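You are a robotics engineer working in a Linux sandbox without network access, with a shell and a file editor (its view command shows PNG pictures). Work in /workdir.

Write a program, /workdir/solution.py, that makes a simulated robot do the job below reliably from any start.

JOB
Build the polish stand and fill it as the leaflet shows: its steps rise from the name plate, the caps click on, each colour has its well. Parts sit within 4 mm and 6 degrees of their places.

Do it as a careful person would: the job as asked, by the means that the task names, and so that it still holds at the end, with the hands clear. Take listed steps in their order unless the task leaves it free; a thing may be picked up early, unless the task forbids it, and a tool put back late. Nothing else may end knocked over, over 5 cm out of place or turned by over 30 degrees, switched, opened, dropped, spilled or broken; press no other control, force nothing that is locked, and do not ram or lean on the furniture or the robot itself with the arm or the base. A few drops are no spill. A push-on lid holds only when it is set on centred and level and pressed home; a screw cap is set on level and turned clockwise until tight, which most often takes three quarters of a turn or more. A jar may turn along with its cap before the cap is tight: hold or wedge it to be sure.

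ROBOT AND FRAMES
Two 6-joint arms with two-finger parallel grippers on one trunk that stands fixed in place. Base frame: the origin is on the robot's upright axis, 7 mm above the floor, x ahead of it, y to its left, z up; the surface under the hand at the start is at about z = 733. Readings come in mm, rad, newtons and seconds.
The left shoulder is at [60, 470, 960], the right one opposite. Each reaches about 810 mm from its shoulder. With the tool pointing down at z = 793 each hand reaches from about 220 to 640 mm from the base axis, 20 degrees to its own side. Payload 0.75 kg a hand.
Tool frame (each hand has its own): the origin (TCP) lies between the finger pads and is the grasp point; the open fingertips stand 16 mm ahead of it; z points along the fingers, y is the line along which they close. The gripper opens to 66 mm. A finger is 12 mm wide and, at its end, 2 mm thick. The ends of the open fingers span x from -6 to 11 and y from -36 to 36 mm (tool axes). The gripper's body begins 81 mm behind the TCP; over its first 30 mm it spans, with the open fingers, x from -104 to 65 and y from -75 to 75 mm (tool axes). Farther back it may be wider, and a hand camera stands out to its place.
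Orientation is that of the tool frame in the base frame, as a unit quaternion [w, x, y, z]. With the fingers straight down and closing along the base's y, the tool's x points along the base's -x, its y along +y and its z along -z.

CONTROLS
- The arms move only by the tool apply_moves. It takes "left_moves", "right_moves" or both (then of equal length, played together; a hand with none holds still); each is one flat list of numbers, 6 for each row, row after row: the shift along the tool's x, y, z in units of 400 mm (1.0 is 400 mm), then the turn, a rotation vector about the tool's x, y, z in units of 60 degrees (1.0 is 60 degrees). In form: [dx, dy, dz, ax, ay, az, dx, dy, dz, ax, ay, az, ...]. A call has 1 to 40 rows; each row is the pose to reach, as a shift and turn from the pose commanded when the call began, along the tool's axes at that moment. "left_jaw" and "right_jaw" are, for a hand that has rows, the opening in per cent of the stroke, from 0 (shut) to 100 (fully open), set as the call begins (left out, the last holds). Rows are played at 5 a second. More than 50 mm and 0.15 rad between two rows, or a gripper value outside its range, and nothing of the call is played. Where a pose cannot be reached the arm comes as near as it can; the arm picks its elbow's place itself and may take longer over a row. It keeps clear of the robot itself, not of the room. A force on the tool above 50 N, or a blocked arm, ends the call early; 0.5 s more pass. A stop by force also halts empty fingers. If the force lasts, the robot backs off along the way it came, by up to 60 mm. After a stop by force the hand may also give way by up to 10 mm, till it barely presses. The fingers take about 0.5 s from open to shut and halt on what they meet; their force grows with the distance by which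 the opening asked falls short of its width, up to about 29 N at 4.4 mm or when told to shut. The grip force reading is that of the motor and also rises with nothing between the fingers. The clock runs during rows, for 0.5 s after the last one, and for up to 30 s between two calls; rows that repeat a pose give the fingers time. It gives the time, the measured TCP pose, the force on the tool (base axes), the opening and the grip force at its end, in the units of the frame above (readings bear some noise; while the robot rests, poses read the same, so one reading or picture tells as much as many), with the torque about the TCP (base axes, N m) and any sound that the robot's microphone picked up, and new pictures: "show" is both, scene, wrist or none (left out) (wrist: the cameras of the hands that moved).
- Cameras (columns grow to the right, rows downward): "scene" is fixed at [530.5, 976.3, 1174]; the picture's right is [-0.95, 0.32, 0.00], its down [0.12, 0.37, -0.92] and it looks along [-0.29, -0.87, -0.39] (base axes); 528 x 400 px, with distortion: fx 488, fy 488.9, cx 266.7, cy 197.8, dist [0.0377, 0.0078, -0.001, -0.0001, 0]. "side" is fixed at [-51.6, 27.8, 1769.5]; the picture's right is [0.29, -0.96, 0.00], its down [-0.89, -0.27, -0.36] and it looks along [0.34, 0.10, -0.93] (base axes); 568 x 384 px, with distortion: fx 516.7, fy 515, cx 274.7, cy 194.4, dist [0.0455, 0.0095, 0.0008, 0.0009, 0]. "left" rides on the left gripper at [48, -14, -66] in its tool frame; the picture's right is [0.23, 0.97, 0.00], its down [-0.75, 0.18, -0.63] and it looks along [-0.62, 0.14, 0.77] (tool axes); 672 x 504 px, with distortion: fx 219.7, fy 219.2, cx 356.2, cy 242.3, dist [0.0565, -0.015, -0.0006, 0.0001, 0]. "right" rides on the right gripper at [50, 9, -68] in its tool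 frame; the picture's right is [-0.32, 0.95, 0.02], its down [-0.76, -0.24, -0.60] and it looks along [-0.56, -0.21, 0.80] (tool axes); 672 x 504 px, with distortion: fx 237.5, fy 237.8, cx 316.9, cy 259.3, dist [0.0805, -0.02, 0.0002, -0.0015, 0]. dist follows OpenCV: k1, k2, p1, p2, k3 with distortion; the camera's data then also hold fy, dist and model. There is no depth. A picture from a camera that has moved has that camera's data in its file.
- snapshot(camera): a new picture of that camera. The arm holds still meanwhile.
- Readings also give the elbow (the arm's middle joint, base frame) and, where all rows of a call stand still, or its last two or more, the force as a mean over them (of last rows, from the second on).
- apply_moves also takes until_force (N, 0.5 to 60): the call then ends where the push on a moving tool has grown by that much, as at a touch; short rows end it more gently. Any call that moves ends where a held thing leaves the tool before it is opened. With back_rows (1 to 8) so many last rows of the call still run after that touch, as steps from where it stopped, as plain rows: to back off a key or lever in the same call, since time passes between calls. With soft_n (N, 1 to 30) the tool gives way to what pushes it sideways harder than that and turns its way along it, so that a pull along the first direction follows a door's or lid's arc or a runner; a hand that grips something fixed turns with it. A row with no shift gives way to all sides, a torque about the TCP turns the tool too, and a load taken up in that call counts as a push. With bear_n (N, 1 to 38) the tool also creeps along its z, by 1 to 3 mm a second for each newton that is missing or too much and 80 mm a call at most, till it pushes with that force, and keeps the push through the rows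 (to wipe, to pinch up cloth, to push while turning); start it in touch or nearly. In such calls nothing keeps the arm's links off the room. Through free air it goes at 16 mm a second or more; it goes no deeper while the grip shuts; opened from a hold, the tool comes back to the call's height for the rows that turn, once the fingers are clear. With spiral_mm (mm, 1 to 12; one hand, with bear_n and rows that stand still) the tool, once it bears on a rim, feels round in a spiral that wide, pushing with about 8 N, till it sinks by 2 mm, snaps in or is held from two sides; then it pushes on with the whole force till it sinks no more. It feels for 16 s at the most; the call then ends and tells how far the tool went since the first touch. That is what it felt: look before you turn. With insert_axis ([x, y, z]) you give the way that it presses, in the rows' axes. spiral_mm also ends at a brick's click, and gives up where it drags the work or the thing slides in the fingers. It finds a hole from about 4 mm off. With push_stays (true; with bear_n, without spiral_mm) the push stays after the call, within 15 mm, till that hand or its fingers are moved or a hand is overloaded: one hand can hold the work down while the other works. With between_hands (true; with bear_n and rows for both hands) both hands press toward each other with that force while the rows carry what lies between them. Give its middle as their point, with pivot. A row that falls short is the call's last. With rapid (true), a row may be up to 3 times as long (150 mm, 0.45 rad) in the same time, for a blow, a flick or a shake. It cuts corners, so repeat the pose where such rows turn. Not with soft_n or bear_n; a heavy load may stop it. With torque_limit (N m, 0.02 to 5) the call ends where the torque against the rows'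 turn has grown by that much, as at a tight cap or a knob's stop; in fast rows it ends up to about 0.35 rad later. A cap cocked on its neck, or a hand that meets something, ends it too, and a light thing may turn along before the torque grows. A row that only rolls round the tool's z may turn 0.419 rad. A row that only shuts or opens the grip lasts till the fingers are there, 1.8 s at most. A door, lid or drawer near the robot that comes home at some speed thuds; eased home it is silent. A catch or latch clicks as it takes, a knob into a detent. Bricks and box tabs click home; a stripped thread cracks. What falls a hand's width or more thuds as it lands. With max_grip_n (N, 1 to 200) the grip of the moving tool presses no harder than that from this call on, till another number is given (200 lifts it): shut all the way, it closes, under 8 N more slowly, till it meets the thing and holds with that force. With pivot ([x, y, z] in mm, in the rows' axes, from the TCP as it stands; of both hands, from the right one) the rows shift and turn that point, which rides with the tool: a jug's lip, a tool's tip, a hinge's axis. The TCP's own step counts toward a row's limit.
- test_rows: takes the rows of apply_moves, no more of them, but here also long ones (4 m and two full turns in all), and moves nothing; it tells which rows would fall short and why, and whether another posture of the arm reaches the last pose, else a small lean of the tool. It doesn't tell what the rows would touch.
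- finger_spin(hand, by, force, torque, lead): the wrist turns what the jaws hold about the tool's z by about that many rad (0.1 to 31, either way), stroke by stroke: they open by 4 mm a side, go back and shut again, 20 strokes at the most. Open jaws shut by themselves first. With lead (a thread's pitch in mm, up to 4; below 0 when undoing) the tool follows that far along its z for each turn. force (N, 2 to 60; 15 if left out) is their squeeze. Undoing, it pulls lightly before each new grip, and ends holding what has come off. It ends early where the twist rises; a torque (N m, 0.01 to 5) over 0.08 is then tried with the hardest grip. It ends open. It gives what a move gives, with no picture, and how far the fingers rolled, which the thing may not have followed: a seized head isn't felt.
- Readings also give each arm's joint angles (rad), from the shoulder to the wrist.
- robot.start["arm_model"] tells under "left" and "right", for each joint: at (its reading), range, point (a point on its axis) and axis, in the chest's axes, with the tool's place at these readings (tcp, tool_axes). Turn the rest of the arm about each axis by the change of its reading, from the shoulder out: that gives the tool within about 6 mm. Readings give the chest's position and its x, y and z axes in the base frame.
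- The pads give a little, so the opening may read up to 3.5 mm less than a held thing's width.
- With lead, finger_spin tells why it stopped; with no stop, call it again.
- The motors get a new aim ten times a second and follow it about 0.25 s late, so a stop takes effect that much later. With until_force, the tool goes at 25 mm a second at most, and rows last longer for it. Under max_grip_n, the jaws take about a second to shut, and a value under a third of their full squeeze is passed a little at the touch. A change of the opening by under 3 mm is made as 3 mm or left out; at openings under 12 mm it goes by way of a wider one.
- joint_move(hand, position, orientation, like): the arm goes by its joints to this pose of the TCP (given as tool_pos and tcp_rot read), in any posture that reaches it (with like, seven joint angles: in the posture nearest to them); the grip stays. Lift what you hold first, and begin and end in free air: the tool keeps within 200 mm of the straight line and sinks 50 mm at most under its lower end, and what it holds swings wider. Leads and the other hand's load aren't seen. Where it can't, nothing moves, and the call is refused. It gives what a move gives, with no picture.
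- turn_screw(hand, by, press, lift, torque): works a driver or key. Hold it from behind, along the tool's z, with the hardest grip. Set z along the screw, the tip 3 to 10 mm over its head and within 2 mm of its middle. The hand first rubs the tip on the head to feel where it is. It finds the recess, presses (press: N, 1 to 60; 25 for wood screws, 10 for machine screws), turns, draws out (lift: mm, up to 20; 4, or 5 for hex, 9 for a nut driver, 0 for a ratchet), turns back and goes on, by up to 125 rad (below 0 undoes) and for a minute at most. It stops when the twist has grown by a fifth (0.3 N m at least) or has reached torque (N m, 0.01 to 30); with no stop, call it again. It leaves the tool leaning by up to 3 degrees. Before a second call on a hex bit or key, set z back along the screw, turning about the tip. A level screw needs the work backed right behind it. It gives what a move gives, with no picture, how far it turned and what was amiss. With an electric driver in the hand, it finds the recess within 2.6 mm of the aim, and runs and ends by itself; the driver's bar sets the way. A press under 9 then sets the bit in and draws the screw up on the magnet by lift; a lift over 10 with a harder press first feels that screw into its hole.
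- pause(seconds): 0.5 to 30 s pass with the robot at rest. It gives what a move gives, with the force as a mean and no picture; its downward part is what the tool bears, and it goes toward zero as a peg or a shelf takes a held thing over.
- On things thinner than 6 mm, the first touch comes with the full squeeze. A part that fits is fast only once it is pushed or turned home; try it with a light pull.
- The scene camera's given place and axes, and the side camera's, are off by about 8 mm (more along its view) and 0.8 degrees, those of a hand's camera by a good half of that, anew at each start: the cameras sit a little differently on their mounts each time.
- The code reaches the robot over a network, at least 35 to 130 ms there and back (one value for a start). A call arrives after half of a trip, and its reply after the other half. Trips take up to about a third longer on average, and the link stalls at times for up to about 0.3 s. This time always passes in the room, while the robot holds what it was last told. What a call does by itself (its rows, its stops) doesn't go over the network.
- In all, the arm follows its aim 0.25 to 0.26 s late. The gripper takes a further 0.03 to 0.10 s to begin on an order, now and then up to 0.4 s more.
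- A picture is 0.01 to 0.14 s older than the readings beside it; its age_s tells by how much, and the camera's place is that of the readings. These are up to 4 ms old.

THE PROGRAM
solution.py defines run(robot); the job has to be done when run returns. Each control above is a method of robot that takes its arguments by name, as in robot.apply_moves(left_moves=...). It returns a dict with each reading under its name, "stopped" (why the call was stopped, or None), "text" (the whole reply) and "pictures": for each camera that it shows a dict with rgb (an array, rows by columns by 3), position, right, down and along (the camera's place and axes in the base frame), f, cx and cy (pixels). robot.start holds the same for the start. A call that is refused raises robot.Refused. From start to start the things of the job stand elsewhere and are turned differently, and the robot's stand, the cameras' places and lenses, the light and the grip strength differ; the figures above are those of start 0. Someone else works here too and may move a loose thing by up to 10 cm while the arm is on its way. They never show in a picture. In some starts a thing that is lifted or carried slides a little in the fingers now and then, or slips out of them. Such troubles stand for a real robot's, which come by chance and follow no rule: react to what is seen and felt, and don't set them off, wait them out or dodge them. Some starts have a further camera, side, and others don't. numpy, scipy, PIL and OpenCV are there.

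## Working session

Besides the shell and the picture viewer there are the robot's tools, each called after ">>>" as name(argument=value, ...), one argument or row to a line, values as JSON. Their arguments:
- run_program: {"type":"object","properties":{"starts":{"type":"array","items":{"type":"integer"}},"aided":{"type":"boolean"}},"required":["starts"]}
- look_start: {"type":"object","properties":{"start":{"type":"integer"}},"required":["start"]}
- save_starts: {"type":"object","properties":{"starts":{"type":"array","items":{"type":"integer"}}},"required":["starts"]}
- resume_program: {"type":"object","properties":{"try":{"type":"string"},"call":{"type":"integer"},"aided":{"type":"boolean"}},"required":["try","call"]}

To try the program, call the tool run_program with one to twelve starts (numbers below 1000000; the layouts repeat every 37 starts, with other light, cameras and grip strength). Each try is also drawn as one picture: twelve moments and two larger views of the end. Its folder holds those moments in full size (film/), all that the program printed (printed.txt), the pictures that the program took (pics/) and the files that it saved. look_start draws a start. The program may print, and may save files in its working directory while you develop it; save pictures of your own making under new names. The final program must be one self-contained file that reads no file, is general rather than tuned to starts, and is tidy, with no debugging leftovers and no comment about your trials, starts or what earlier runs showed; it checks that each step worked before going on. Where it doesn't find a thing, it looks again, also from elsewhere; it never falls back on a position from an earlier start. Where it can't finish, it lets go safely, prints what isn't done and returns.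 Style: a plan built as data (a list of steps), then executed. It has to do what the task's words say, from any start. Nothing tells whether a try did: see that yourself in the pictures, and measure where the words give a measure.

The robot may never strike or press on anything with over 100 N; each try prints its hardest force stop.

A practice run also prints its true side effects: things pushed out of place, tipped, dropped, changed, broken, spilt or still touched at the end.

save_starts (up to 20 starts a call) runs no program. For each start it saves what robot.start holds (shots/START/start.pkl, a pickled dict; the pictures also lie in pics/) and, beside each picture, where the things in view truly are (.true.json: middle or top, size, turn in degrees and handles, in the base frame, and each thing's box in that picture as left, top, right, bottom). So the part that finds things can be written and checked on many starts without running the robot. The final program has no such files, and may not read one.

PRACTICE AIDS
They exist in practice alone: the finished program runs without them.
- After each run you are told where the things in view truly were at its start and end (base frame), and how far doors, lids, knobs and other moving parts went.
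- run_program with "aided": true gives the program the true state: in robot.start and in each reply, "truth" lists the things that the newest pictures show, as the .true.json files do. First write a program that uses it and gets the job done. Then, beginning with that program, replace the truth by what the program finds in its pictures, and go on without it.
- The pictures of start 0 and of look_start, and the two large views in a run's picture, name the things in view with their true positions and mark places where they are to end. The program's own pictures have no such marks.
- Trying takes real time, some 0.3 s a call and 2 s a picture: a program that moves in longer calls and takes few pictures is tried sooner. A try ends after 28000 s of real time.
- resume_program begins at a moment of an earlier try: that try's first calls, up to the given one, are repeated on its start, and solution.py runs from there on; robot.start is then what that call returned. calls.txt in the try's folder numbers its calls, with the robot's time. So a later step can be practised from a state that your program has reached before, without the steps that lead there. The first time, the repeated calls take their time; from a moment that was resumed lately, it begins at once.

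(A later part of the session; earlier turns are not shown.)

```bash
cd /workdir && cat src/00_header.py src/10_geometry.py src/20_linkage.py src/25_shapes.py src/27_parts.py
```

```text
"""Builds the polish stand and fills it as the leaflet shows."""

from collections import Counter, namedtuple
from copy import copy
from functools import cached_property

import cv2
import numpy as np
from numpy.linalg import norm
from scipy.ndimage import maximum_filter
from scipy.optimize import linear_sum_assignment
from scipy.sparse import csr_matrix
from scipy.spatial import cKDTree
from scipy.spatial.transform import Rotation


class Trouble(Exception):
    """A step did not work out; the text says why."""
# ---------------------------------------------------------------- poses (4 x 4, mm)

X, Y, Z = np.eye(3)


def unit(v):
    return v / np.maximum(norm(v, axis=-1, keepdims=True), 1e-9)


def dot(a, b):
    return np.einsum("...i,...i->...", a, b)


def frame(position=(0, 0, 0), rotation=np.eye(3)):
    position, rotation = np.asarray(position, float), np.asarray(rotation, float)
    pose = np.zeros(np.broadcast_shapes(position.shape[:-1], rotation.shape[:-2]) + (4, 4))
    pose[..., :3, :3], pose[..., :3, 3], pose[..., 3, 3] = rotation, position, 1
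    return pose


def turn(axis, angle):
    """Turn about the axis named "x", "y" or "z"; the angle may be an array."""
    i, j = {"x": (1, 2), "y": (2, 0), "z": (0, 1)}[axis]
    pose = np.zeros(np.shape(angle) + (4, 4)) + np.eye(4)
    pose[..., i, i] = pose[..., j, j] = np.cos(angle)
    pose[..., j, i], pose[..., i, j] = np.sin(angle), -np.sin(angle)
    return pose


def origin(pose):
    return pose[..., :3, 3]


def inverse(pose):
    back = np.swapaxes(pose[..., :3, :3], -1, -2)
    return frame(-dot(back, origin(pose)[..., None, :]), back)


def carry(pose, points):
    """Points (n, 3) given in a pose's own axes, in the axes that the pose is given in."""
    points = np.asarray(points, float)
    if points.ndim == 1:
        return pose[..., :3, :3] @ points + origin(pose)
    return points @ np.swapaxes(pose[..., :3, :3], -1, -2) + origin(pose)[..., None, :]


def nudge(pose, step):
    """Shift by step[:3] and turn about the pose's own origin by the rotation vector step[3:]."""
    step = np.asarray(step, float)
    spin = Rotation.from_rotvec(step[..., 3:]).as_matrix()
    return frame(origin(pose) + step[..., :3], spin @ pose[..., :3, :3])


def between(first, second):
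    """The step that nudges the first pose into the second."""
    spin = second[..., :3, :3] @ np.swapaxes(first[..., :3, :3], -1, -2)
    return np.concatenate([origin(second) - origin(first), Rotation.from_matrix(spin).as_rotvec()], -1)


def raised(pose, height):
    return frame(np.multiply.outer(height, Z)) @ pose


def backed(tool, distance):
    """A tool pose drawn back as steeply as the plane of its pads allows."""
    way = unit(Z - tool[..., :3, 1] * tool[..., 2, 1, None])
    return frame(np.multiply.outer(distance, way)) @ tool


def heading(vector):
    return np.arctan2(vector[..., 1], vector[..., 0])


def angle_between(a, b):
    return np.arctan2(norm(np.cross(a, b), axis=-1), dot(a, b))


def swing(pose, source, target):
    """The pose after the least turn about its origin that takes one direction into another."""
    axis = np.cross(source, target)
    if norm(axis) < 1e-6:
        axis = np.cross(source, [0.6, 0.64, 0.48])
    return nudge(pose, np.r_[0, 0, 0, unit(axis) * angle_between(source, target)])


def grid(*axes):
    return np.stack(np.meshgrid(*axes, indexing="ij"), -1).astype(float)


def combinations(*axes):
    return grid(*axes).reshape(-1, len(axes))


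def circle(radius, count=16):
    return radius * turn("z", np.arange(count) * 2 * np.pi / count)[:, :3, 0]


def straight(first, second, count=12):
    return nudge(first, np.outer(np.linspace(0, 1, count), between(first, second)))


def pointing(position, yaw=0, tilt=0, spin=0):
    """A tool pose: fingers down, then tipped toward the yaw and spun about themselves (degrees)."""
    return (frame(position) @ turn("z", np.radians(yaw)) @ turn("y", np.pi - np.radians(tilt))
            @ turn("z", np.radians(spin)))


def upright_axes(x):
    """Axes with this x, a level y and a z that points upward."""
    x, y = unit(x), unit(np.cross(Z, x))
    return np.array([x, y, np.cross(x, y)]).T
# ---------------------------------------------------------------- arm kinematics

MOVING = [0, 1, 3, 4, 5, 6]
LIMIT_MARGIN = 0.04


class Linkage:
    """One arm's links. Angles: waist, shoulder, elbow, forearm roll, wrist pitch, tool roll."""

    def __init__(self, model, chest):
        points, axes = np.array(model["point"]), np.array(model["axis"])
        mirror = np.sign(axes[0, 2])
        self.signs = np.array([mirror, 1, 1, mirror, 1, mirror])
        self.shoulder = points[1] + chest
        upper = points[3] - points[1]
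        self.upper, self.fore = norm(upper), norm(points[5] - points[3])
        self.hand = norm(model["tcp"] - points[5])
        self.crook = np.arctan2(np.cross(Z, upper) @ axes[1], upper[2]) - model["at"][1]
        self.low, self.high = (np.array(model["range"])[MOVING] + (LIMIT_MARGIN, -LIMIT_MARGIN)).T
        self.low[2:5], self.high[3] = (self.crook + 0.1, -2.3, 0.15), 2.3

    def links(self, angles):
        """The pose of the link behind each joint."""
        a = np.moveaxis(angles, -1, 0)
        waist = frame(self.shoulder) @ turn("z", a[0])
        upper = waist @ turn("y", a[1] + self.crook)
        fore = upper @ frame(self.upper * Z) @ turn("y", a[2] - self.crook)
        rolled = fore @ frame(self.fore * Z) @ turn("z", a[3])
        wrist = rolled @ turn("y", a[4])
        return waist, upper, fore, rolled, wrist, wrist @ frame(self.hand * Z) @ turn("z", a[5])

    def tool(self, angles):
        return self.links(angles)[-1]

    def rates(self, angles, point):
        """Shift of a point on the hand and turn of the hand for each joint's radian (6 x 6)."""
        links = self.links(angles)
        axes = np.array([link[:3, k] for link, k in zip(links, (2, 1, 1, 2, 1, 2))])
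        return np.c_[np.cross(axes, point - origin(np.array(links))), axes].T

    def angles(self, pose):
        """Joint angles for tool poses; out of reach they are those of the outstretched arm."""
        wrist = origin(pose) - self.hand * pose[..., :3, 2] - self.shoulder
        cosine = (dot(wrist, wrist) - self.upper ** 2 - self.fore ** 2) / (2 * self.upper * self.fore)
        bend = np.arccos(np.clip(cosine, -1, 1))
        waist = heading(wrist)
        lean = (np.arctan2(norm(wrist[..., :2], axis=-1), wrist[..., 2])
                - np.arctan2(self.fore * np.sin(bend), self.upper + self.fore * np.cos(bend)))
        m = turn("y", -lean - bend) @ turn("z", -waist) @ pose
        return np.stack([waist, lean - self.crook, bend + self.crook,
                         np.arctan2(m[..., 1, 2], m[..., 0, 2]),
                         np.arccos(np.clip(m[..., 2, 2], -1, 1)),
                         np.arctan2(m[..., 2, 1], -m[..., 2, 0])], -1)

    def slack(self, angles):
        """How far the tightest joint is from its limit (rad); below zero it is past it."""
        return np.minimum(angles - self.low, self.high - angles).min(-1)
# ---------------------------------------------------------------- shapes

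def prism_distance(points, half, radius):
    """Signed distance from an upright box with rounded corners, or from a cylinder."""
    x, y = abs(points[..., 0]) - (half[0] - radius), abs(points[..., 1]) - (half[1] - radius)
    flat = np.hypot(np.maximum(x, 0), np.maximum(y, 0)) + np.minimum(np.maximum(x, y), 0) - radius
    tall = abs(points[..., 2]) - half[2]
    return np.hypot(np.maximum(flat, 0), np.maximum(tall, 0)) + np.minimum(np.maximum(flat, tall), 0)


def box_points(xs, ys, zs, spacing):
    """Points on the faces of a box."""
    ticks = [np.linspace(a, b, int(np.ceil(abs(b - a) / spacing)) + 1) for a, b in (xs, ys, zs)]
    points = combinations(*ticks)
    return points[((points == points[0]) | (points == points[-1])).any(1)]


def finger_points():
    """A finger's surface; y counts outward from its pad."""
    #         z, pad from and to x, back from and to x, thickness
    cuts = np.array([(-72, -19, 19, -19, 19, 27), (-45, -19, 19, -28, 28, 27),
                     (-28, -15, 17, -21, 22, 21), (16, -2, 10, -2, 10, 2)], float)
    points = []
    for z in (16, 12, 8, 3, -2, -8, -14, -21, -28, -36, -45, -54, -63, -72):
        a, b, c, d, thick = (np.interp(z, cuts[:, 0], column) for column in cuts.T[1:])
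        ring = np.array([(a, 0, z), (b, 0, z), (d, thick, z), (c, thick, z), (a, 0, z)])
        for start, end in zip(ring, ring[1:]):
            points.extend(np.linspace(start, end, int(norm(end - start) / (7 - z / 9)) + 2)[:-1])
    return np.array(points)


FINGER = finger_points()
PALM = np.r_[box_points((-25, 25), (-75, 75), (-98, -72), 14),
             box_points((-104, -55), (-22, 22), (-135, -96), 17),
             box_points((-35, 35), (-35, 35), (-230, -130), 35)]
FOREARM = box_points((-30, 30), (-30, 30), (110, 270), 40)
FINGERTIPS = np.array([4.0, 0, 16])


def fingers(opening):
    return [(FINGER + Y * opening / 2) * [1, side, 1] for side in (1, -1)]


def hand_points(opening, mount):
    camera = carry(mount, box_points((-9, 9), (-9, 9), (-22, -2), 10))
    return np.concatenate(fingers(opening) + [PALM, camera])
# ---------------------------------------------------------------- the parts, at their nominal size

class Piece:
    """A convex prism with rounded corners; its profile lists (height, inset) from the bottom up.

    With one level only it is a mark on another piece. `look` tells how it stands out in a picture.
    """

    def __init__(self, look, place, half, radius, profile):
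        self.look, self.radius, self.solid = look, radius, len(profile) > 1
        bottom, top = profile[0][0], profile[-1][0]
        self.middle, self.half = np.r_[place, (bottom + top) / 2], np.r_[half, (top - bottom) / 2]
        count = 32 if radius else 4
        way = turn("z", (np.arange(count) + 0.5) * 2 * np.pi / count)[:, :2, 0]
        core = place + np.sign(way) * (self.half[:2] - radius)
        self.corners = np.concatenate([np.c_[core + way * (radius - inset), np.full(count, z)]
                                       for z, inset in profile])

    def distance(self, points):
        return prism_distance(points - self.middle, self.half, self.radius)

    def shifted(self, step):
        piece = copy(self)
        piece.middle, piece.corners = self.middle + step, self.corners + step
        return piece


def slab(look, place, half, *heights, radius=0):
    return Piece(look, place, half, radius, [(z, 0) for z in heights])


def turned(look, place, radius, *profile):
    return Piece(look, place, (radius, radius), radius, profile)


class Kind:
    """A rigid shape. Its origin is the middle of its underside."""

    def __init__(self, name, pieces, ways_round=1, hollows=()):
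        self.name, self.pieces, self.hollows, self.round = name, pieces, hollows, ways_round > 2
        self.spins = turn("z", np.arange(ways_round) * 2 * np.pi / ways_round)
        self.solids = [piece for piece in pieces if piece.solid]
        self.corners = np.concatenate([piece.corners for piece in pieces])
        self.height = self.corners[:, 2].max()
        self.extent = norm(self.corners - Z * self.height / 2, axis=1).max()

    @cached_property
    def box(self):
        return box_points(*zip(self.corners.min(0), self.corners.max(0)), 15)


STEP, TREADS, TAB, PEG = 44.0, (30.0, 58.5, 87.0), 12.0, 21.0
SPAN, WELL_PITCH, WELL_FLOOR = 76.5, 42.0, 4.0

BASE = Kind("base", [slab(None, (0, 0), (71.8, 94.4), 0, 15, radius=8),
                     slab("light", (0, 0), (71.8, 94.4), 15, radius=8)]
            + [slab("dark", (0, y), (43.5, 4.3), 15) for y in (-SPAN, SPAN)])
MAT = Kind("mat", [slab(None, (-28.5, 0), (131.5, 325), -10, 0)])
TABLE = Kind("table", [slab(None, (0, 0), (900, 1200), -300, -10)])
TRUNK = Kind("trunk", [slab(None, (0, 0), (180, 590), 775, 837), slab(None, (-60, 0), (100, 590), 837, 1500)]
             + [turned(None, (60, y), 85, (837, 0), (1100, 0)) for y in (-470, 470)])
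RACK = Kind("rack", [slab(None, (0, 160), (52, 35), 0, 12)])
BASIN = Kind("basin", [slab(None, (0, 0), (167, 141), -20, 86, radius=30),
                       slab("plain", (0, 0), (163, 137), 86, radius=30)])
SIDE = Kind("side", [slab(None, (0, 0), (44, 4), 0, TAB)]
            + [slab("plain", ((k - 1) * STEP, 0), (STEP / 2, 4), TAB, z) for k, z in enumerate(TREADS)]
            + [turned("copper", ((k - 1) * STEP, 0), 3.1, (z, 0), (z + PEG - 3, 0), (z + PEG, 1.5))
               for k, z in enumerate(TREADS)])
SHELF = Kind("shelf", [slab("bamboo", (0, 0), (21, 91), 0, 13, radius=3)]
             + [turned("dark", (0, y), 3.8, (13, 0)) for y in (-SPAN, SPAN)]
             + [turned("dark", (0, k * WELL_PITCH), 14.5, (13, 0)) for k in (-1, 0, 1)], 2,
             [turned(None, (0, k * WELL_PITCH), 14.5, (WELL_FLOOR, 0), (50, 0)) for k in (-1, 0, 1)])
CAP = Kind("cap", [turned("plain", (0, 0), 7.6, (0, 0), (9, 0), (12.4, 1.6))], 24)
BOTTLE = Kind("bottle", [turned("plain", (0, 0), 13.8, (0, 1.8), (3, 0), (28, 0), (33, 1.8), (36, 5.5)),
                         turned("dark", (0, 0), 8.1, (36, 0), (66, 0.7), (67, 1.5))], 24)

CHART = np.array([135.0, -105.0])
RINGS = [CHART + (20.2 * column, 21.2 * row) for row in (1, 0, -1) for column in (-1, 0, 1)]
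LEAFLET = Kind("leaflet", [slab(None, (0, 0), (211, 153), -25, 0), slab("dark", CHART, (45.7, 34.8), 0, radius=4)]
               + [turned("dark", ring, 3.3, (0, 0)) for ring in RINGS])


class Part:
    """A thing of some kind, at some pose and of some scale."""

    def __init__(self, kind, pose, scale=1.0):
        self.kind, self.pose, self.scale = kind, pose, scale
        self.support, self.seen, self.backing = 0.0, 0, np.zeros(len(kind.pieces))
        self.tint = np.full(3, np.nan)

    def at(self, pose):
        return Part(self.kind, pose, self.scale)

    def point(self, local):
        return carry(self.pose, np.multiply(local, self.scale))

    def local(self, points):
        return (points - origin(self.pose)) @ self.pose[:3, :3] / self.scale

    @property
    def middle(self):
        return self.point(Z * self.kind.height / 2)

    @property
    def up(self):
        return self.pose[:3, 2]

    @property
    def lowest(self):
        return self.point(self.kind.corners)[:, 2].min()

    def levelled(self):
        """The pose; a round part that does not stand is taken with its y axis level."""
        if not self.kind.round or abs(self.up[2]) > 0.95:
            return self.pose
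        return self.pose @ turn("z", heading(self.pose[2]))

    def sits_at(self, pose, shift, angle):
        turned_by = (angle_between(self.up, pose[:3, 2]) if self.kind.round else
                     norm(between(pose @ self.kind.spins, self.pose)[:, 3:], axis=1).min())
        return norm(self.middle - self.at(pose).middle) < shift and turned_by < angle

    def distance(self, points, hollows=()):
        local = self.local(points)
        solid = np.min([piece.distance(local) for piece in self.kind.solids], 0)
        return self.scale * np.max([solid] + [-piece.distance(local) for piece in hollows], 0)
```

```bash
cd /workdir && cat src/30_views.py src/32_fit.py
```

```text
# ---------------------------------------------------------------- pictures and self-calibration

# Expected size of an arm's unknown errors: six joint offsets, six joint gains and the shift
# and turn of its camera on the bracket.
ERROR_SIZE = np.r_[np.radians([0.7, 0.7, 0.7, 3, 1.2, 1.5]), [0.003] + [0.006] * 4 + [0.001],
                   [4.0] * 3, [0.007] * 3]
MID_POSTURE = np.array([0, 0.5, 1.2, 0, 1.4, 0])
VIEW_SLACK = np.array([0.35] * 3 + [0.0009] * 3)
LENS_LIMIT = 3.0
SIFT_SHIFT = 0.25
LOOKS = ("anything", "copper", "bamboo", "dark", "edge")


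class View:
    """A hand camera's picture, with the readings that went with it."""

    def __init__(self, arm, picture):
        self.arm, self.angles, self.opening = arm, arm.angles, arm.opening
        self.rgb = np.ascontiguousarray(picture["rgb"], np.uint8)
        axes = np.array([picture["right"], picture["down"], picture["along"]]).T
        self.read = frame(picture["position"], Rotation.from_matrix(axes).as_matrix())
        self.read_tool = arm.read
        self.focal = np.array([picture["f"], picture.get("fy", picture["f"])])
        self.centre = np.array([picture["cx"], picture["cy"]])
        self.lens = np.array(picture.get("dist", np.zeros(5)), float)
        self.extra = np.zeros(6)
        self.locate()

    def locate(self):
        """Work out the true poses of camera and tool from the arm's present calibration."""
        correction = self.arm.correction(self.angles)
        self.tool = correction @ self.read_tool
        self.mounted = correction @ self.read @ nudge(np.eye(4), self.arm.errors[12:])
        self.pose = nudge(self.mounted, self.extra)
        self.eye = origin(self.pose)

    def project(self, points):
        """Pixels of points; those behind or far beside the camera land outside the picture."""
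        local = (points - self.eye) @ self.pose[:3, :3]
        depth = np.maximum(local[..., 2], 1e-3)
        x, y = local[..., 0] / depth, local[..., 1] / depth
        shrink = np.minimum(1, 6 / np.maximum(np.hypot(x, y), 1))
        x, y = x * shrink, y * shrink
        r = np.minimum(x * x + y * y, LENS_LIMIT)
        k1, k2, p1, p2, k3 = self.lens
        radial = 1 + r * (k1 + r * (k2 + r * k3))
        bent = np.stack([x * radial + 2 * p1 * x * y + p2 * (r + 2 * x * x),
                         y * radial + p1 * (r + 2 * y * y) + 2 * p2 * x * y], -1)
        return bent * self.focal + self.centre

    def bearings(self, pixels):
        """Unit directions of pixels in the camera's axes."""
        flat = ((np.asarray(pixels, float) - self.centre) / self.focal).reshape(-1, 1, 2)
        flat = cv2.undistortPointsIter(flat, np.eye(3), self.lens, None, None, (3, 20, 1e-6))[:, 0]
        return unit(np.c_[flat, np.ones(len(flat))])

    def rays(self, pixels):
        return self.bearings(pixels) @ self.pose[:3, :3].T

    def clear(self, margin):
        """A mask of the pixels that lie so far from the fingers and from the picture's rim."""
        mask = np.ones(self.rgb.shape[:2], np.uint8)
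        for finger in fingers(self.opening):
            corners = self.project(carry(self.tool, finger)).astype(np.int32)
            cv2.fillConvexPoly(mask, cv2.convexHull(corners), 0)
        return cv2.erode(mask, np.ones((2 * margin + 1,) * 2), borderValue=0)

    @cached_property
    def classes(self):
        """For each pixel, one bit for each of the LOOKS."""
        colours = cv2.GaussianBlur(self.rgb.astype(np.float32), (0, 0), 0.7) / self.arm.white
        red, yellow = np.moveaxis(-np.diff(np.log(colours + 8)), 2, 0)
        bright = np.maximum(np.maximum(colours[..., 0], colours[..., 1]), colours[..., 2])
        copper = (red > 0.1) & (red < 0.55) & (yellow > -0.03) & (yellow < red + 0.03) & (bright > 70)
        bamboo = (red > 0) & (yellow > 0.15) & (yellow > red - 0.03)
        dark = (bright < 85) & (abs(red) < 0.17) & (abs(yellow) < 0.17)
        edge = cv2.morphologyEx(np.log(bright + 10), cv2.MORPH_GRADIENT, np.ones((5, 5))) > 0.12
        return (self.clear(4) * (1 + 2 * copper + 4 * bamboo + 8 * dark + 16 * edge)).astype(np.uint8)

    def mask(self, look):
        return self.classes >> LOOKS.index(look) & 1

    def shows(self, look, pixels):
        """1 where pixels have the look, -1 where they have not and 0 where nothing is to be seen."""
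        pixels = np.clip(pixels + 0.5, 0, np.array(self.classes.shape[::-1]) - 1).astype(int)
        bits = self.classes[pixels[..., 1], pixels[..., 0]].astype(np.int8)
        return 2 * (bits >> LOOKS.index(look) & 1) - (bits & 1)

    def colours(self, points):
        """White-balanced colours at points (rows, columns, 3); NaN where they are out of sight."""
        pixels = self.project(points).astype(np.float32)
        colours = cv2.remap(self.rgb, pixels, None, cv2.INTER_LINEAR) / self.arm.white
        colours[self.shows("anything", pixels) == 0] = np.nan
        return colours

    def find_features(self):
        sift = cv2.SIFT_create(contrastThreshold=0.015)
        keys, codes = sift.detectAndCompute(cv2.cvtColor(self.rgb, cv2.COLOR_RGB2GRAY), self.clear(12))
        if len(keys) < 10:
            return False
        best = np.argsort([-key.response for key in keys])[:900]
        self.spots = self.bearings([np.subtract(keys[k].pt, SIFT_SHIFT) for k in best])
        self.codes = codes[best].astype(np.uint8)
        return True


def white_of(views):
    """A camera's colour cast; most of what it sees is white or grey."""
    pixels = np.concatenate([view.rgb[::6, ::6].reshape(-1, 3) for view in views])
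    logs = np.log(pixels[(pixels.max(1) < 225) & (pixels.min(1) > 30)] + 1.0)
    return np.exp(np.median(logs - logs.mean(1, keepdims=True), 0)).astype(np.float32)


def nearest_views(views, point, count=8, within=np.inf):
    """The views that show a point largest."""
    showing = [view for view in views
               if norm(view.eye - point) < within and view.shows("anything", view.project(point)) > 0]
    return sorted(showing, key=lambda view: norm(view.eye - point) / view.focal[0])[:count]


def root_codes(view):
    codes = view.codes.astype(np.float32)
    return np.sqrt(codes / np.maximum(codes.sum(1, keepdims=True), 1))


class Calibration:
    """Finds the arms' errors from features that several of their pictures share."""

    def __init__(self, arms):
        self.arms, self.views = arms, []
        self.pairs, self.spots = np.zeros((0, 2), int), np.zeros((0, 2, 3))

    def add(self, view, partners=None):
        if not view.find_features():
            return
        codes, rows = root_codes(view), np.arange(len(view.spots))
        for index in range(len(self.views)) if partners is None else partners:
            other = self.views[index]
            likeness = codes @ root_codes(other).T
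            mate = likeness.argmax(1)
            best = likeness[rows, mate]
            mutual = likeness.max(0)[mate] == best
            likeness[rows, mate] = 0
            doubt = (1 - best) / np.maximum(1 - likeness.max(1), 1e-6)
            good = np.flatnonzero(mutual & (doubt < 0.55))
            if len(good) >= 8:
                good = good[np.linspace(0, len(good) - 1, min(len(good), 50)).astype(int)]
                self.pairs = np.r_[self.pairs, [[len(self.views), index]] * len(good)]
                self.spots = np.r_[self.spots, np.stack([view.spots[good], other.spots[mate[good]]], 1)]
        self.views.append(view)

    def rays(self):
        """Start and direction of the first and of the second ray of each match."""
        poses = np.array([view.pose for view in self.views])[self.pairs]
        ways = dot(poses[..., :3, :3], self.spots[..., None, :])
        return origin(poses[:, 0]), ways[:, 0], origin(poses[:, 1]), ways[:, 1]

    def misses(self):
        """By what angle the two rays of each match miss, and how that changes with both poses."""
        first, a, second, b = self.rays()
        span = second - first
        turn_a, turn_b = np.cross(a, np.cross(b, span)), np.cross(b, np.cross(span, a))
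        size = np.sqrt(dot(turn_a, turn_a) + dot(turn_b, turn_b)) + 5
        normal = np.cross(a, b)
        shift = normal - unit(span) * dot(normal, unit(span))[:, None]
        return dot(span, normal) / size, np.c_[-shift, turn_a, shift, turn_b] / size[:, None]

    def sensitivity(self):
        """How every view's pose changes with the arms' errors."""
        table = np.zeros((len(self.views), 6, len(self.arms), len(ERROR_SIZE)))
        for block, view in zip(table, self.views):
            joints = view.arm.linkage.rates(view.arm.true_angles(view.angles), view.eye)
            block[:, self.arms.index(view.arm)] = np.c_[
                joints, joints * (view.angles - MID_POSTURE), np.kron(np.eye(2), view.pose[:3, :3])]
        return table.reshape(6 * len(self.views), -1)

    def solve(self, gates):
        """Robust Gauss-Newton steps, one for each gate; gives the number of matches that agree."""
        count = len(self.views)
        columns = (self.pairs[:, :, None] * 6 + np.arange(6)).ravel()
        prior = np.r_[np.tile(ERROR_SIZE, len(self.arms)), np.tile(VIEW_SLACK, count)] ** -2
        for gate in gates:
            miss, slope = self.misses()
            weight = 1 / (1 + (miss / gate) ** 2) / max(gate, 0.002)
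            rows = csr_matrix(((slope * weight[:, None]).ravel(), columns, np.arange(len(miss) + 1) * 12),
                              (len(miss), 6 * count))
            curve, pull = (rows.T @ rows).toarray(), rows.T @ (miss * weight)
            link = self.sensitivity()
            mixed = link.T @ curve
            now = np.concatenate([arm.errors for arm in self.arms] + [view.extra for view in self.views])
            now = now - np.linalg.solve(np.block([[mixed @ link, mixed], [mixed.T, curve]]) + np.diag(prior),
                                        np.r_[link.T @ pull, pull] + prior * now)
            for arm, errors in zip(self.arms, now[:-6 * count].reshape(len(self.arms), -1)):
                arm.errors = errors
            for view, extra in zip(self.views, now[-6 * count:].reshape(-1, 6)):
                view.extra = extra
                view.locate()
        return int(np.sum(abs(self.misses()[0]) < 0.002))
# ---------------------------------------------------------------- fitting a part to pictures

SIGHT = np.r_[1.5, 3.5, np.arange(7, 170, 6)]
ACROSS = np.arange(-15, 16)


def hidden(points, eye, others, margin=-0.3):
    """Which points other parts hide from the eye."""
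    rays = points[:, None] + unit(eye - points)[:, None] * SIGHT[:, None]
    covered = np.zeros(len(points), bool)
    for other in others:
        near = np.flatnonzero(norm(rays[:, ::3] - other.middle, axis=2).min(1) < other.kind.extent + 12)
        if len(near):
            covered[near] |= other.distance(rays[near]).min(1) < margin
    return covered


def outline(part, view, others=()):
    """Visible points of a part's outline (in its own axes), their outward way in the picture
    and the piece that each belongs to."""
    points, tangents, owners = [], [], []
    for number, piece in enumerate(part.kind.pieces):
        if piece.look is None:
            continue
        pixels = view.project(part.point(piece.corners)).astype(np.float32)
        order = cv2.convexHull(pixels, returnPoints=False)[:, 0]
        order = np.r_[order, order[0]]
        length = np.r_[0, np.cumsum(norm(np.diff(pixels[order], axis=0), axis=1))]
        if cv2.contourArea(pixels[order]) <= 0.9 * length[-1]:
            continue
        count = int(np.clip(length[-1] / 4, 10, 70))
        marks = np.interp((np.arange(count) + 0.5) / count * length[-1], length, np.arange(len(order)))
        start, end = piece.corners[order[marks.astype(int)]], piece.corners[order[marks.astype(int) + 1]]
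        points.extend(start + (end - start) * (marks % 1)[:, None])
        tangents.extend(unit(end - start))
        owners.extend([number] * count)
    points, tangents, owners = np.reshape(points, (-1, 3)), np.reshape(tangents, (-1, 3)), np.array(owners, int)
    pixels = view.project(part.point(points))
    keep = np.flatnonzero(view.shows("anything", pixels) > 0)
    rays = points[keep, None] + unit(part.local(view.eye) - points[keep])[:, None] * SIGHT[:, None]
    looks = np.array([piece.look for piece in part.kind.pieces])[owners[keep]]
    covered = hidden(part.point(points[keep]), view.eye, others)
    for number, piece in enumerate(part.kind.pieces):
        if piece.solid:
            seam = (looks == piece.look) & (piece.distance(points[keep]) < 0.5)
            covered |= (owners[keep] != number) & (seam | (piece.distance(rays).min(1) < -0.1))
    keep = keep[~covered]
    along = unit(view.project(part.point(points[keep] + 0.2 * tangents[keep])) - pixels[keep])
    return points[keep], along[:, ::-1] * [1, -1], owners[keep]


def edges_across(view, pixels, outward, stride, looks):
    """Places (pixels outward) and strengths (0 to 1) of the edges that cross short lines."""
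    line = pixels[:, None] + (outward * stride[:, None])[:, None] * ACROSS[:, None]
    aside = (outward[:, ::-1] * [1, -1])[:, None]
    colours = sum(cv2.remap(view.rgb, (line + k * aside).astype(np.float32), None, cv2.INTER_LINEAR)
                  .astype(np.float32) for k in (-0.8, 0, 0.8)) / 3
    change = (2 * (colours[:, 1:-3] - colours[:, 3:-1]) + colours[:, :-4] - colours[:, 4:]) / 3
    size = norm(change, axis=2)
    before, peak, after = size[:, :-2], size[:, 1:-1], size[:, 2:]
    lighter = change[:, 1:-1].sum(2) > 0
    warmth = np.log((colours[..., 0] + 8) / (colours[..., 2] + 8))
    warmer = warmth[:, :-6] - warmth[:, 6:] > 0.015
    looks = looks[:, None]
    fitting = np.select([looks == "dark", looks == "light", looks == "plain"], [~lighter, lighter, True], warmer)
    fitting &= (peak >= before) & (peak > after) & (view.shows("anything", line[:, 3:-3]) > 0)
    fine = np.clip((after - before) / np.maximum(2 * (2 * peak - before - after), 1e-6), -0.5, 0.5)
    return (ACROSS[3:-3] + fine) * stride[:, None], fitting * peak ** 2 / (peak ** 2 + 20 ** 2), 1 - 2.0 * lighter


def gather_edges(part, views, axes, reach, others):
    """For each outline point: the edges near it, the pixels to a mm there, its piece, and how
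    it moves when the part shifts, turns (both in the given axes) and grows."""
    found = []
    looks = np.array([piece.look for piece in part.kind.pieces])
    for view in views:
        local, outward, owners = outline(part, view, others)
        if len(local):
            points = part.point(local)
            pixels = view.project(points)
            slope = np.stack([dot(view.project(points + 0.1 * axis) - pixels, outward) / 0.1
                              for axis in axes[:3, :3].T], 1)
            grow = dot(slope, (points - origin(part.pose)) @ axes[:3, :3])
            zoom = norm(slope, axis=1)
            found.append(edges_across(view, pixels, outward, np.maximum(0.55, reach * zoom / 12), looks[owners])
                         + (zoom, owners, np.c_[slope, np.cross(carry(inverse(axes), points), slope), grow]))
    return [np.concatenate(column) for column in zip(*found)]


def fit(part, views, play, reaches=(6, 2), axes=None, growth=0.0, others=()):
    """The part, moved so that its outline lies on the pictures' edges.

    `play` is how far it is likely to be off along and about the axes. The result's `support`
    is the share of its visible outline that has an edge, and `seen` is how much was visible.
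    """
    axes = frame(part.middle) if axes is None else axes
    spread = np.r_[play, growth, 0.3]
    result, total = part.at(part.pose), np.zeros(8)
    for reach in reaches:
        found = gather_edges(result, views, axes, reach, others)
        if not found:
            return part.at(part.pose)
        place, strength, glare, zoom, owners, moves = found
        start = total[:7].copy()
        for blur in np.geomspace(reach / 2, max(reach / 10, 0.3), 8):
            miss = place - (moves @ ((total[:7] - start) * spread[:7]))[:, None] - glare * total[7] * spread[7]
            width = np.maximum(blur * zoom, 0.6)
            belief = strength * np.exp(-0.5 * (miss / width[:, None]) ** 2)
            belief *= strength / (belief.sum(1, keepdims=True) + 0.1)
            weight = belief.sum(1) + 1e-9
            rows = np.c_[moves, dot(belief, glare) / weight] * spread
            weighted = rows.T * weight / (0.6 + width ** 2)
            total += np.linalg.solve(weighted @ rows + np.eye(8), weighted @ (dot(belief, miss) / weight) - total)
        step = (total[:7] - start) * spread[:7]
        result.pose = axes @ nudge(np.eye(4), step[:6]) @ inverse(axes) @ result.pose
        result.scale *= 1 + step[6]
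    backing = (strength * (abs(miss) < np.maximum(0.6 * zoom, 0.9)[:, None])).max(1)
    result.support, result.seen = backing.mean(), len(backing)
    result.backing = np.array([backing[owners == k].sum() / max(np.sum(owners == k), 8)
                               for k in range(len(part.kind.pieces))])
    return result
```

```bash
cd /workdir && cat src/34_find.py src/36_chart.py src/40_arm.py
```

```text
# ---------------------------------------------------------------- finding parts

FREE = (8, 8, 8, 0.2, 0.2, 0.2)
MAP_PITCH = 4
MAP = grid(np.arange(150, 900, MAP_PITCH), np.arange(-640, 900, MAP_PITCH), [0])[:, :, 0]


def vote(views, look, points):
    """From -1 to 1: how well the views agree that points have a look. Near views count more."""
    total, weight = 0, 0.1
    for view in views:
        shown = view.shows(look, view.project(points))
        shown = shown * np.minimum(300 / norm(points - view.eye, axis=-1), 1) ** 2
        total, weight = total + shown, weight + abs(shown)
    return total / weight


def brightness(views, points, normal=Z):
    """Log brightness at a grid of points, each view taken against its own mean."""
    total, weight = 0, 0.1
    for view in views:
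        level = np.log(view.colours(points).sum(2) + 30)
        level -= np.log(view.rgb[::8, ::8].sum(2) + 30).mean()
        steep = np.isfinite(level) * (unit(view.eye - points) @ normal) ** 4
        total, weight = total + np.nan_to_num(level) * steep, weight + steep
    return total / weight


def pattern_places(picture, pieces, count, yaws=np.radians(np.arange(-90, 90, 5))):
    """The level poses on the MAP at which pieces stand out best from their surroundings."""
    cells = int(norm(pieces[0].half[:2]) + 16) // MAP_PITCH
    patch = grid(*[np.arange(-cells, cells + 1) * MAP_PITCH] * 2, [0])[:, :, 0]
    scores = []
    for yaw in yaws:
        kernel = 0
        for piece in pieces:
            gap = piece.distance(patch @ turn("z", yaw)[:3, :3] + Z * piece.middle[2])
            inside, around = gap <= 0, (gap > 0) & (gap < 12)
            kernel += (inside / inside.sum() - around / around.sum()) * (-1 if piece.look == "dark" else 1)
        scores.append(cv2.filter2D(picture.astype(np.float32), -1, kernel, borderType=cv2.BORDER_CONSTANT))
    best, which = np.max(scores, 0), np.argmax(scores, 0)
    peaks = sorted(zip(*np.nonzero(best == maximum_filter(best, 15))), key=lambda cell: -best[cell])
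    return [(best[cell], frame(MAP[cell]) @ turn("z", yaws[which[cell]])) for cell in peaks[:count]]


def crossings(starts, ways, other_starts, other_ways):
    """Where pairs of rays come closest, how close, and the sine of the angle between them."""
    normal = np.cross(ways, other_ways)
    square = np.maximum(dot(normal, normal), 1e-9)
    span = other_starts - starts
    first = starts + ways * (dot(np.cross(span, other_ways), normal) / square)[..., None]
    second = other_starts + other_ways * (dot(np.cross(span, ways), normal) / square)[..., None]
    return (first + second) / 2, norm(first - second, axis=-1), np.sqrt(square)


def blob_rays(view, look):
    depth = cv2.distanceTransform(view.mask(look), cv2.DIST_L2, 3)
    core = (depth > 1.2) & (depth > 0.7 * cv2.dilate(depth, np.ones((13, 13))))
    _, _, sizes, centres = cv2.connectedComponentsWithStats(core.astype(np.uint8))
    rays = view.rays(centres[np.argsort(-sizes[:, cv2.CC_STAT_AREA])])[1:]
    return rays[rays[:, 2] < -0.15][:60]


def spots(views, look, low, high):
    """Middles of small things of a look between two heights, the best attested first."""
    rays = [blob_rays(view, look) for view in views]
    points = [np.zeros((0, 3))]
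    for k, view in enumerate(views):
        for other, other_rays in zip(views[:k], rays):
            point, miss, sine = crossings(view.eye, rays[k][:, None], other.eye, other_rays[None])
            inside = ((point > MAP[0, 0] + Z * low) & (point < MAP[-1, -1] + Z * high)).all(-1)
            points.append(point[inside & (miss < 3) & (sine > 0.15)])
    points = np.concatenate(points)
    points = points[vote(views, look, points) > 0]
    tree = cKDTree(points)
    left, found = np.ones(len(points), bool), []
    for k in np.argsort(-tree.query_ball_point(points, 3, return_length=True)):
        if left[k]:
            found.append(points[tree.query_ball_point(points[k], 4)].mean(0))
            left[tree.query_ball_point(found[-1], 11)] = False
    return found


def best_fit(guesses, views, others, play=FREE, reach=7):
    """Fit every guess roughly, and then the best of them closely."""
    near = nearest_views(views, guesses[0].middle, 10)
    best = max((fit(guess, near[:6], play, (reach,), others=others) for guess in guesses),
               key=lambda part: part.support)
    return fit(best, near, play, (reach / 2, 2), others=others)


def apart(point, others, gap=3):
    return all(other.distance(point) > gap for other in others)


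def find_base(views):
    places = []
    for height in range(740, 790, 10):
        picture = brightness(views, MAP + Z * height)
        places += [(score, raised(pose, height - BASE.height))
                   for score, pose in pattern_places(picture, BASE.pieces[1:], 2)]
    for _, pose in sorted(places, key=lambda place: -place[0]):
        base = fit(Part(BASE, pose), nearest_views(views, origin(pose), 16), FREE, (12, 6, 3, 2), growth=0.03)
        if base.backing[1:].min() > 0.4:
            return base
    return None


def find_leaflet(calibration, floor):
    """The sloping plane that holds most features, slid along itself till the chart is in its place."""
    points, miss, sine = crossings(*calibration.rays())
    points = points[(miss < 1) & (sine > 0.15) & (points[:, 2] > floor + 25) & (abs(points[:, 0] - 700) < 300)]
    trios = np.random.default_rng(0).choice(points, (500, 3))
    normals = unit(np.cross(trios[:, 1] - trios[:, 0], trios[:, 2] - trios[:, 0]))
    on = abs(normals @ points.T - dot(normals, trios[:, 0])[:, None]) < 2
    points = points[on[np.argmax(on.sum(1) * (abs(abs(normals[:, 2]) - 0.5) < 0.3))]]
    normal = np.linalg.eigh(np.cov(points.T))[1][:, 0]
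    normal *= np.sign(normal[2])
    plane = frame(points.mean(0), np.roll(upright_axes(normal), -1, 1))
    plane = plane @ frame(Y * ((floor - plane[2, 3]) / plane[2, 1] + 158))
    strip = grid(np.arange(-300, 500, 2), CHART[1] + np.arange(-30, 31, 5), [0])[:, :, 0]
    level = np.quantile(brightness(nearest_views(calibration.views, origin(plane), 12), carry(plane, strip),
                                   normal), 0.9, axis=1)
    score = np.convolve(level, np.repeat([1 / 12, -1 / 45, 1 / 12], [6, 45, 6]), "valid")
    guess = Part(LEAFLET, plane @ frame(X * (strip[28 + score.argmax(), 0, 0] - CHART[0])))
    chart = guess.pose @ frame(np.r_[CHART, 0])
    leaflet = fit(guess, nearest_views(calibration.views, origin(chart)), (5, 5, 0.5, 0, 0, 0), axes=chart)
    return leaflet if leaflet.backing[1] > 0.4 else None


def find_basins(views, mat, known):
    rim = BASIN.pieces[1]
    band = [slab(look, (0, 0), rim.half[:2] + width, 0, radius=rim.radius + width)
            for look, width in (("light", 5), ("dark", -7))]
    picture = vote(views, "edge", MAP + Z * (mat.lowest + BASIN.height))
    guesses = [Part(BASIN, raised(pose, mat.lowest)) for way in mat.pose[:3, :2].T
               for _, pose in pattern_places(picture, band, 12, [heading(way)])]
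    fits = [fit(guess, views, (8, 8, 3, 0, 0, 0.05), (16, 8, 4, 2), growth=0.02)
            for guess in guesses if apart(guess.middle, known + [mat], 130)]
    return sorted((basin for basin in fits if basin.support > 0.45 and basin.seen > 200),
                  key=lambda basin: -basin.support)


def find_shelves(views, mat, known):
    picture = np.maximum(vote(views, "bamboo", MAP + Z * (mat.middle[2] + 10)), -0.6)
    for score, pose in pattern_places(picture, SHELF.pieces[:1], 8):
        guess = Part(SHELF, raised(pose, mat.middle[2] - 2), mat.scale)
        if score > 0.4 and apart(guess.middle, known):
            shelf = best_fit([guess], views, known, reach=12)
            if shelf.support > 0.5:
                yield shelf


def find_sides(views, mat, known):
    floor = mat.lowest
    pegs = [peg for peg in spots(views, "copper", floor, floor + 135) if apart(peg, known)][:40]
    low_peg, high_peg = (SIDE.pieces[k].middle * mat.scale for k in (-3, -1))
    own = frame((low_peg + high_peg) / 2, upright_axes(high_peg - low_peg))
    for high in sorted(pegs, key=lambda peg: -peg[2]):
        for low in pegs:
            middle = (low + high) / 2
            if (abs(norm(high - low) - norm(high_peg - low_peg)) > 7 or vote(views, "copper", middle) < -0.5
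                    or not (apart(high, known) and apart(low, known))):
                continue
            poses = frame(middle, upright_axes(high - low)) @ turn("x", np.arange(4) * np.pi / 2) @ inverse(own)
            guesses = [Part(SIDE, pose, mat.scale) for pose in poses]
            guesses = [guess for guess in guesses if -8 < guess.lowest - floor < 32 and guess.up[2] > -0.3]
            if guesses:
                side = best_fit(guesses, views, known)
                if side.support > 0.45 and side.backing[-3:].min() > 0.3:
                    yield side


def hollowness(cap, views, others):
    """Above zero if the end that should be open shows a hole, below if it is plain, zero if unseen."""
    total, weight = 0, 0.02
    points = cap.point(np.r_[[0 * Z], circle(1.5, 6), circle(2.8, 8), circle(5, 8)])
    for view in nearest_views(views, cap.middle, 12):
        level = np.log(view.colours(points[None])[0].sum(1) + 20)
        if np.isfinite(level).all() and not hidden(points, view.eye, others).any():
            facing = max(unit(cap.middle - view.eye) @ cap.up - 0.5, 0) * (200 / norm(view.eye - cap.middle)) ** 2
            total, weight = total + facing * (min(np.ptp(level), 0.8) - 0.5), weight + facing
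    return total / weight


def with_hole_found(cap, views, others):
    other_way = cap.at(cap.pose @ frame(Z * CAP.height * cap.scale) @ turn("x", np.pi))
    cap.note = [hollowness(part, views, others) for part in (cap, other_way)]  #dev
    if hollowness(other_way, views, others) > hollowness(cap, views, others):
        cap.pose = other_way.pose
    return cap


def find_caps(views, mat, known):
    def standing_out(point):
        return (vote(views, "copper", point + circle(4, 8)).mean()
                - np.quantile(vote(views, "copper", point + circle(15)), 0.85))

    lying = turn("z", np.arange(4) * np.pi / 4) @ turn("y", np.pi / 2)
    points = [point for point in spots(views, "copper", mat.lowest, mat.lowest + 38) if apart(point, known, 4)]
    caps = []
    for point in sorted(points, key=standing_out, reverse=True)[:12]:
        for turns, doubt in (([np.eye(4)], 0), (lying, 0.1)):
            guesses = [Part(CAP, pose, mat.scale) for pose in frame(point) @ turns @ frame(-Z * CAP.height / 2)]
            cap = best_fit(guesses, views, known, (4, 4, 4, 0.02, 0.02, 0.3), 5)
            cap.support -= doubt
            if cap.support > 0.3 and standing_out(cap.middle) > 0.4 and apart(cap.middle, known, 4.5):
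                caps.append(cap)
    for cap in sorted(caps, key=lambda cap: -cap.support):
        if apart(cap.middle, [part for part in known if part.kind is CAP], 7):
            yield with_hole_found(cap, views, known)


def find_bottles(views, mat, known):
    floor = mat.lowest
    leans = np.radians(np.r_[[(0, 0)], combinations(np.arange(0, 360, 20), [55, 72, 90])])
    turns = turn("z", leans[:, 0]) @ turn("y", leans[:, 1]) @ frame(-BOTTLE.pieces[1].middle * mat.scale)
    axis = np.outer([15, 25, 41, 47, 56, 62], Z)
    for point in spots(views, "dark", floor + 5, floor + 90):
        guesses = [Part(BOTTLE, pose, mat.scale) for pose in frame(point) @ turns] if apart(point, known) else []
        guesses = [guess for guess in guesses if -9 < guess.lowest - floor < (32 if guess.up[2] > 0.9 else 22)]
        if not guesses:
            continue
        dark = vote(views, "dark", np.array([guess.point(axis) for guess in guesses])) @ [-1, -1, 1, 1, 1, 1] / 6
        guesses = [guesses[k] for k in np.argsort(-dark)[:8] if dark[k] > max(dark.max() - 0.3, 0.1)]
        if guesses:
            bottle = best_fit(guesses, views, known)
            if bottle.support > 0.5 and bottle.backing[1] > 0.5:
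                yield bottle


FINDERS = {BASIN: find_basins, SHELF: find_shelves, BOTTLE: find_bottles, SIDE: find_sides, CAP: find_caps}


def find_parts(kind, count, views, mat, known):
    """Up to so many parts of a kind that are not known yet."""
    known, found = list(known), []
    for part in FINDERS[kind](views, mat, known) if count > 0 else ():
        if apart(part.middle, known):
            known.append(part)
            found.append(part)
            if len(found) == count:
                break
    return found
# ---------------------------------------------------------------- which colour goes where

def tint(views, points, others):
    """Redness, yellowness and lightness at those of some points that are in sight; else NaN."""
    samples = [np.zeros((0, 3))]
    for view in nearest_views(views, points.mean(0), 16):
        if sum(map(len, samples)) < 3 * len(points):
            colours = view.colours(points[None])[0]
            samples.append(colours[np.isfinite(colours[:, 0]) & ~hidden(points, view.eye, others, 1)])
    if sum(map(len, samples)) < 5:
        return np.full(3, np.nan)
    red, green, blue = np.log(np.concatenate(samples) + 8).T
    return np.median([red - green, green - blue, (red + green + blue) / 9], 1)


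def bottle_tint(views, bottle, others):
    """The colour of the shoulder and of the flank that faces each camera."""
    tints = []
    for view in nearest_views(views, bottle.middle):
        facing = turn("z", heading(bottle.local(view.eye)) + np.linspace(-1, 1, 7))
        points = carry(facing, [(13.8, 0, 26.5), (13.4, 0, 29), (12.5, 0, 31.5)]).reshape(-1, 3)
        tints.append(tint([view], bottle.point(points), others))
    tints = [found for found in tints if np.isfinite(found[0])]
    return np.median(tints, 0) if tints else np.full(3, np.nan)


def chart_tints(views, leaflet, others):
    """The chart's nine colours, row by row from the top and from the left."""
    return np.array([tint(views, leaflet.point(np.r_[ring, 0] + circle(5.5)), others) for ring in RINGS])


def match_tints(wells, bottles):
    """For each well the number of the bottle with its colour. Print is paler than polish."""
    wells, bottles = (tints - np.nanmean(tints, 0) for tints in (wells, bottles))
    gaps = norm(wells[:, None] / np.nanstd(wells) - bottles / np.nanstd(bottles), axis=2)
    return dict(zip(*linear_sum_assignment(np.nan_to_num(gaps) ** 2)))


def with_plate_found(base, views):
    """The base, turned round if the face at its -x is plainly without the coloured name plate."""
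    def face(ys):
        points = combinations([-BASE.pieces[0].half[0]], ys, (4, 7, 10))
        return tint([view for view in views if unit(base.local(view.eye) - points[0])[0] < -0.15],
                    base.point(points), [])

    contrast = face(np.linspace(-35, 35, 15)) - face((-70, -60, -50, 50, 60, 70))
    print("   plate", contrast * 100)  #dev
    return base.at(base.pose @ turn("z", np.pi * (norm(contrast[:2]) < 0.05)))
# ---------------------------------------------------------------- moving an arm

STROKE = 66.0
ROW_SHIFT, ROW_TURN, MOST_ROWS, MOST_LAG = 45.0, 0.135, 40, 110.0
SAG = np.radians([0, 1.25, 0.45, 0, -0.05, 0])
FRICTION = np.radians([0.12, 0.9, 0.45, 0.15, 0.35, 0.2])
STIFFNESS = np.array([200, 250, 400, 40, 130, 20])
TURNING_ROUND = 0.001
STIR_SIZE, STIR_RATE = np.array([1 / 500, 0, 0, 0, 1 / 240, 0]), np.array([1.05, 0, 0, 0, 0.74, 0])


class Arm:
    """One arm. Poses given to it are true ones; `aim` holds the joint angles last commanded."""

    def __init__(self, robot, name):
        self.robot, self.name = robot, name
        self.linkage = Linkage(robot.start["arm_model"][name], np.array(robot.start["chest position"]))
        self.outward = np.sign(self.linkage.shoulder[1])
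        self.errors = np.zeros(len(ERROR_SIZE))
        self.aim, self.astray, self.sounds = None, True, []
        self.white = np.ones(3, np.float32)
        self.load = self.grip = self.held = self.source = None
        self.park = pointing((330, 470 * self.outward, 1060))
        self.note(robot.start)
        self.bracket = inverse(self.read) @ self.view.read

    def note(self, reply):
        quaternion = np.roll(reply[self.name + "_tcp_rot"], -1)
        self.read = frame(reply[self.name + "_tool_pos"], Rotation.from_quat(quaternion).as_matrix())
        self.angles = np.array(reply[self.name + "_joint angles"])[MOVING] * self.linkage.signs
        self.opening = reply[self.name + "_opening"]
        self.sounds += [(sound, origin(self.tool)) for sound in str(reply.get("heard", "")).split(",") if sound]
        self.force = np.array(reply[self.name + "_force"])  #dev
        if "heard" in reply and type(self.robot).__name__ == "Recorder": print("    HEARD", reply["heard"])  #dev
        if self.name in reply.get("pictures", {}):
            self.view = View(self, reply["pictures"][self.name])

    def true_angles(self, angles):
        return angles + self.errors[:6] + self.errors[6:12] * (angles - MID_POSTURE)

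    def motor_angles(self, angles):
        return MID_POSTURE + (angles - self.errors[:6] - MID_POSTURE) / (1 + self.errors[6:12])

    def correction(self, angles):
        return self.linkage.tool(self.true_angles(angles)) @ inverse(self.linkage.tool(angles))

    @property
    def tool(self):
        return self.correction(self.angles) @ self.read

    @property
    def mount(self):
        """The camera's pose in the tool's axes."""
        return self.bracket @ nudge(np.eye(4), self.errors[12:])

    @property
    def parked(self):
        return norm(origin(self.tool) - origin(self.park)) < 60

    def lead(self, angles, way):
        """How far the aim has to be ahead of joints that move this way (-1 to 1 for each)."""
        reach = norm((origin(self.linkage.links(angles)[3]) - self.linkage.shoulder)[..., :2], axis=-1)
        load = np.ones(np.shape(angles))
        load[..., 1] = reach / 520
        return FRICTION * (0.4 + 0.6 * load) * way - SAG * load

    def resting_aim(self):
        return np.clip(self.linkage.angles(self.read) + self.lead(self.angles, 0), self.linkage.low, self.linkage.high)

    def hold(self):
        """Command the arm to where it is; after a stop that is the only way to know its aim."""
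        aim = self.resting_aim()
        pose = self.linkage.tool(aim)
        like = np.zeros(7)
        like[MOVING] = self.angles * self.linkage.signs
        self.note(self.robot.joint_move(
            hand=self.name, position=origin(pose).tolist(), like=like.tolist(),
            orientation=np.roll(Rotation.from_matrix(pose[:3, :3]).as_quat(), 1).tolist()))
        self.aim, self.astray = aim, False

    def regain(self):
        """Hold the arm; where that is refused, get a little clear first."""
        try:
            self.hold()
        except self.robot.Refused:
            self.aim = self.linkage.angles(self.read)
            self.line(frame(30 * (Z + unit(origin(self.park) - origin(self.tool)))) @ self.tool, pace=8)
            self.hold()

    def send(self, aims, opening=None, look=False):
        """Play joint aims, one row each unless they lie too far apart for that."""
        aims = [self.aim] + list(np.clip(aims, self.linkage.low, self.linkage.high))
        k = 1
        while k < len(aims):
            step = between(*self.linkage.tool(np.array(aims[k - 1:k + 1])))
            if norm(step[:3]) > 49 or norm(step[3:]) > 0.147:
                aims.insert(k, (aims[k - 1] + aims[k]) / 2)
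            else:
                k += 1
        options = {} if opening is None else {self.name + "_jaw": float(np.clip(100 * opening / STROKE, 0, 100))}
        for k in range(1, len(aims), MOST_ROWS):
            part = np.array(aims[k:k + MOST_ROWS])
            steps = between(np.eye(4), inverse(self.linkage.tool(self.aim)) @ self.linkage.tool(part))
            options[self.name + "_moves"] = (steps / np.repeat([400, np.pi / 3], 3)).ravel().tolist()
            if look and k + MOST_ROWS >= len(aims):
                options["show"] = "wrist"
            reply = self.robot.apply_moves(**options)
            self.aim = part[-1]
            self.note(reply)
            lag = norm(origin(self.read) - origin(self.linkage.tool(self.aim)))
            if reply["stopped"] or "out of reach" in reply["text"] or lag > MOST_LAG:
                self.aim, self.astray = self.linkage.angles(self.read), True
                print("    ", [line for line in reply["text"].splitlines() if "out of reach" in line], lag)  #dev
                raise Trouble(f"the {self.name} arm {reply['stopped'] or 'fell short'}")

    def follow(self, path, pace=ROW_SHIFT, stir=0, **options):
        """Move along closely spaced true joint angles, at most `pace` mm in a row, easing out at the end.

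        On the way the fingertips sway to all sides by `stir` mm.
        """
        poses = self.linkage.tool(path)
        steps = between(poses[:-1], poses[1:])
        cost = np.r_[0, np.cumsum(np.maximum(norm(steps[:, :3], axis=1) / pace,
                                             norm(steps[:, 3:], axis=1) / ROW_TURN) + 1e-9)]
        ease = min(0.3, cost[-1] / 3)
        marks = np.r_[np.linspace(0, cost[-1] - ease, int(cost[-1] - ease) + 2), cost[-1]]
        path = np.array([np.interp(marks, cost, joint) for joint in self.motor_angles(path).T]).T
        path[:-2] += stir * STIR_SIZE * np.sin(np.outer(np.arange(len(path) - 2), STIR_RATE))
        trail, aims = path[0], []
        for angles in path[1:]:
            trail = np.clip(trail, angles - TURNING_ROUND, angles + TURNING_ROUND)
            aims.append(angles + self.lead(angles, (angles - trail) / TURNING_ROUND))
        self.send(aims + aims[-1:], **options)

    def path(self, first, second):
        angles = np.unwrap(self.linkage.angles(straight(first, second)), axis=0)
        return np.clip(angles, self.linkage.low, self.linkage.high)

    def line(self, pose, **options):
        self.follow(self.path(self.tool, pose), **options)

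    def sweep(self, pose, **options):
        """Move along a straight line, turning the hand as the joints would turn it."""
        start = self.tool
        turned = self.linkage.tool(np.linspace(*self.linkage.angles(np.array([start, pose])), 25))
        self.follow(self.linkage.angles(frame(np.linspace(origin(start), origin(pose), 25), turned[:, :3, :3])),
                    **options)

    def ease(self):
        """Take the strain off the joints, so that the hand stays put when it lets go."""
        self.send([self.resting_aim()])

    def push(self, pose, force):
        """Aim beyond a pose by as much as presses the fingertips straight down with a force."""
        angles = self.linkage.angles(pose)
        torque = -force * self.linkage.rates(angles, carry(pose, FINGERTIPS))[2] / 1000
        aim = self.motor_angles(angles) + self.lead(angles, np.tanh(torque)) + torque / STIFFNESS
        self.send(np.linspace(self.aim, aim, 4)[[1, 2, 3, 3]])

    def stay(self, rows=1, **options):
        self.send([self.aim] * rows, **options)
```

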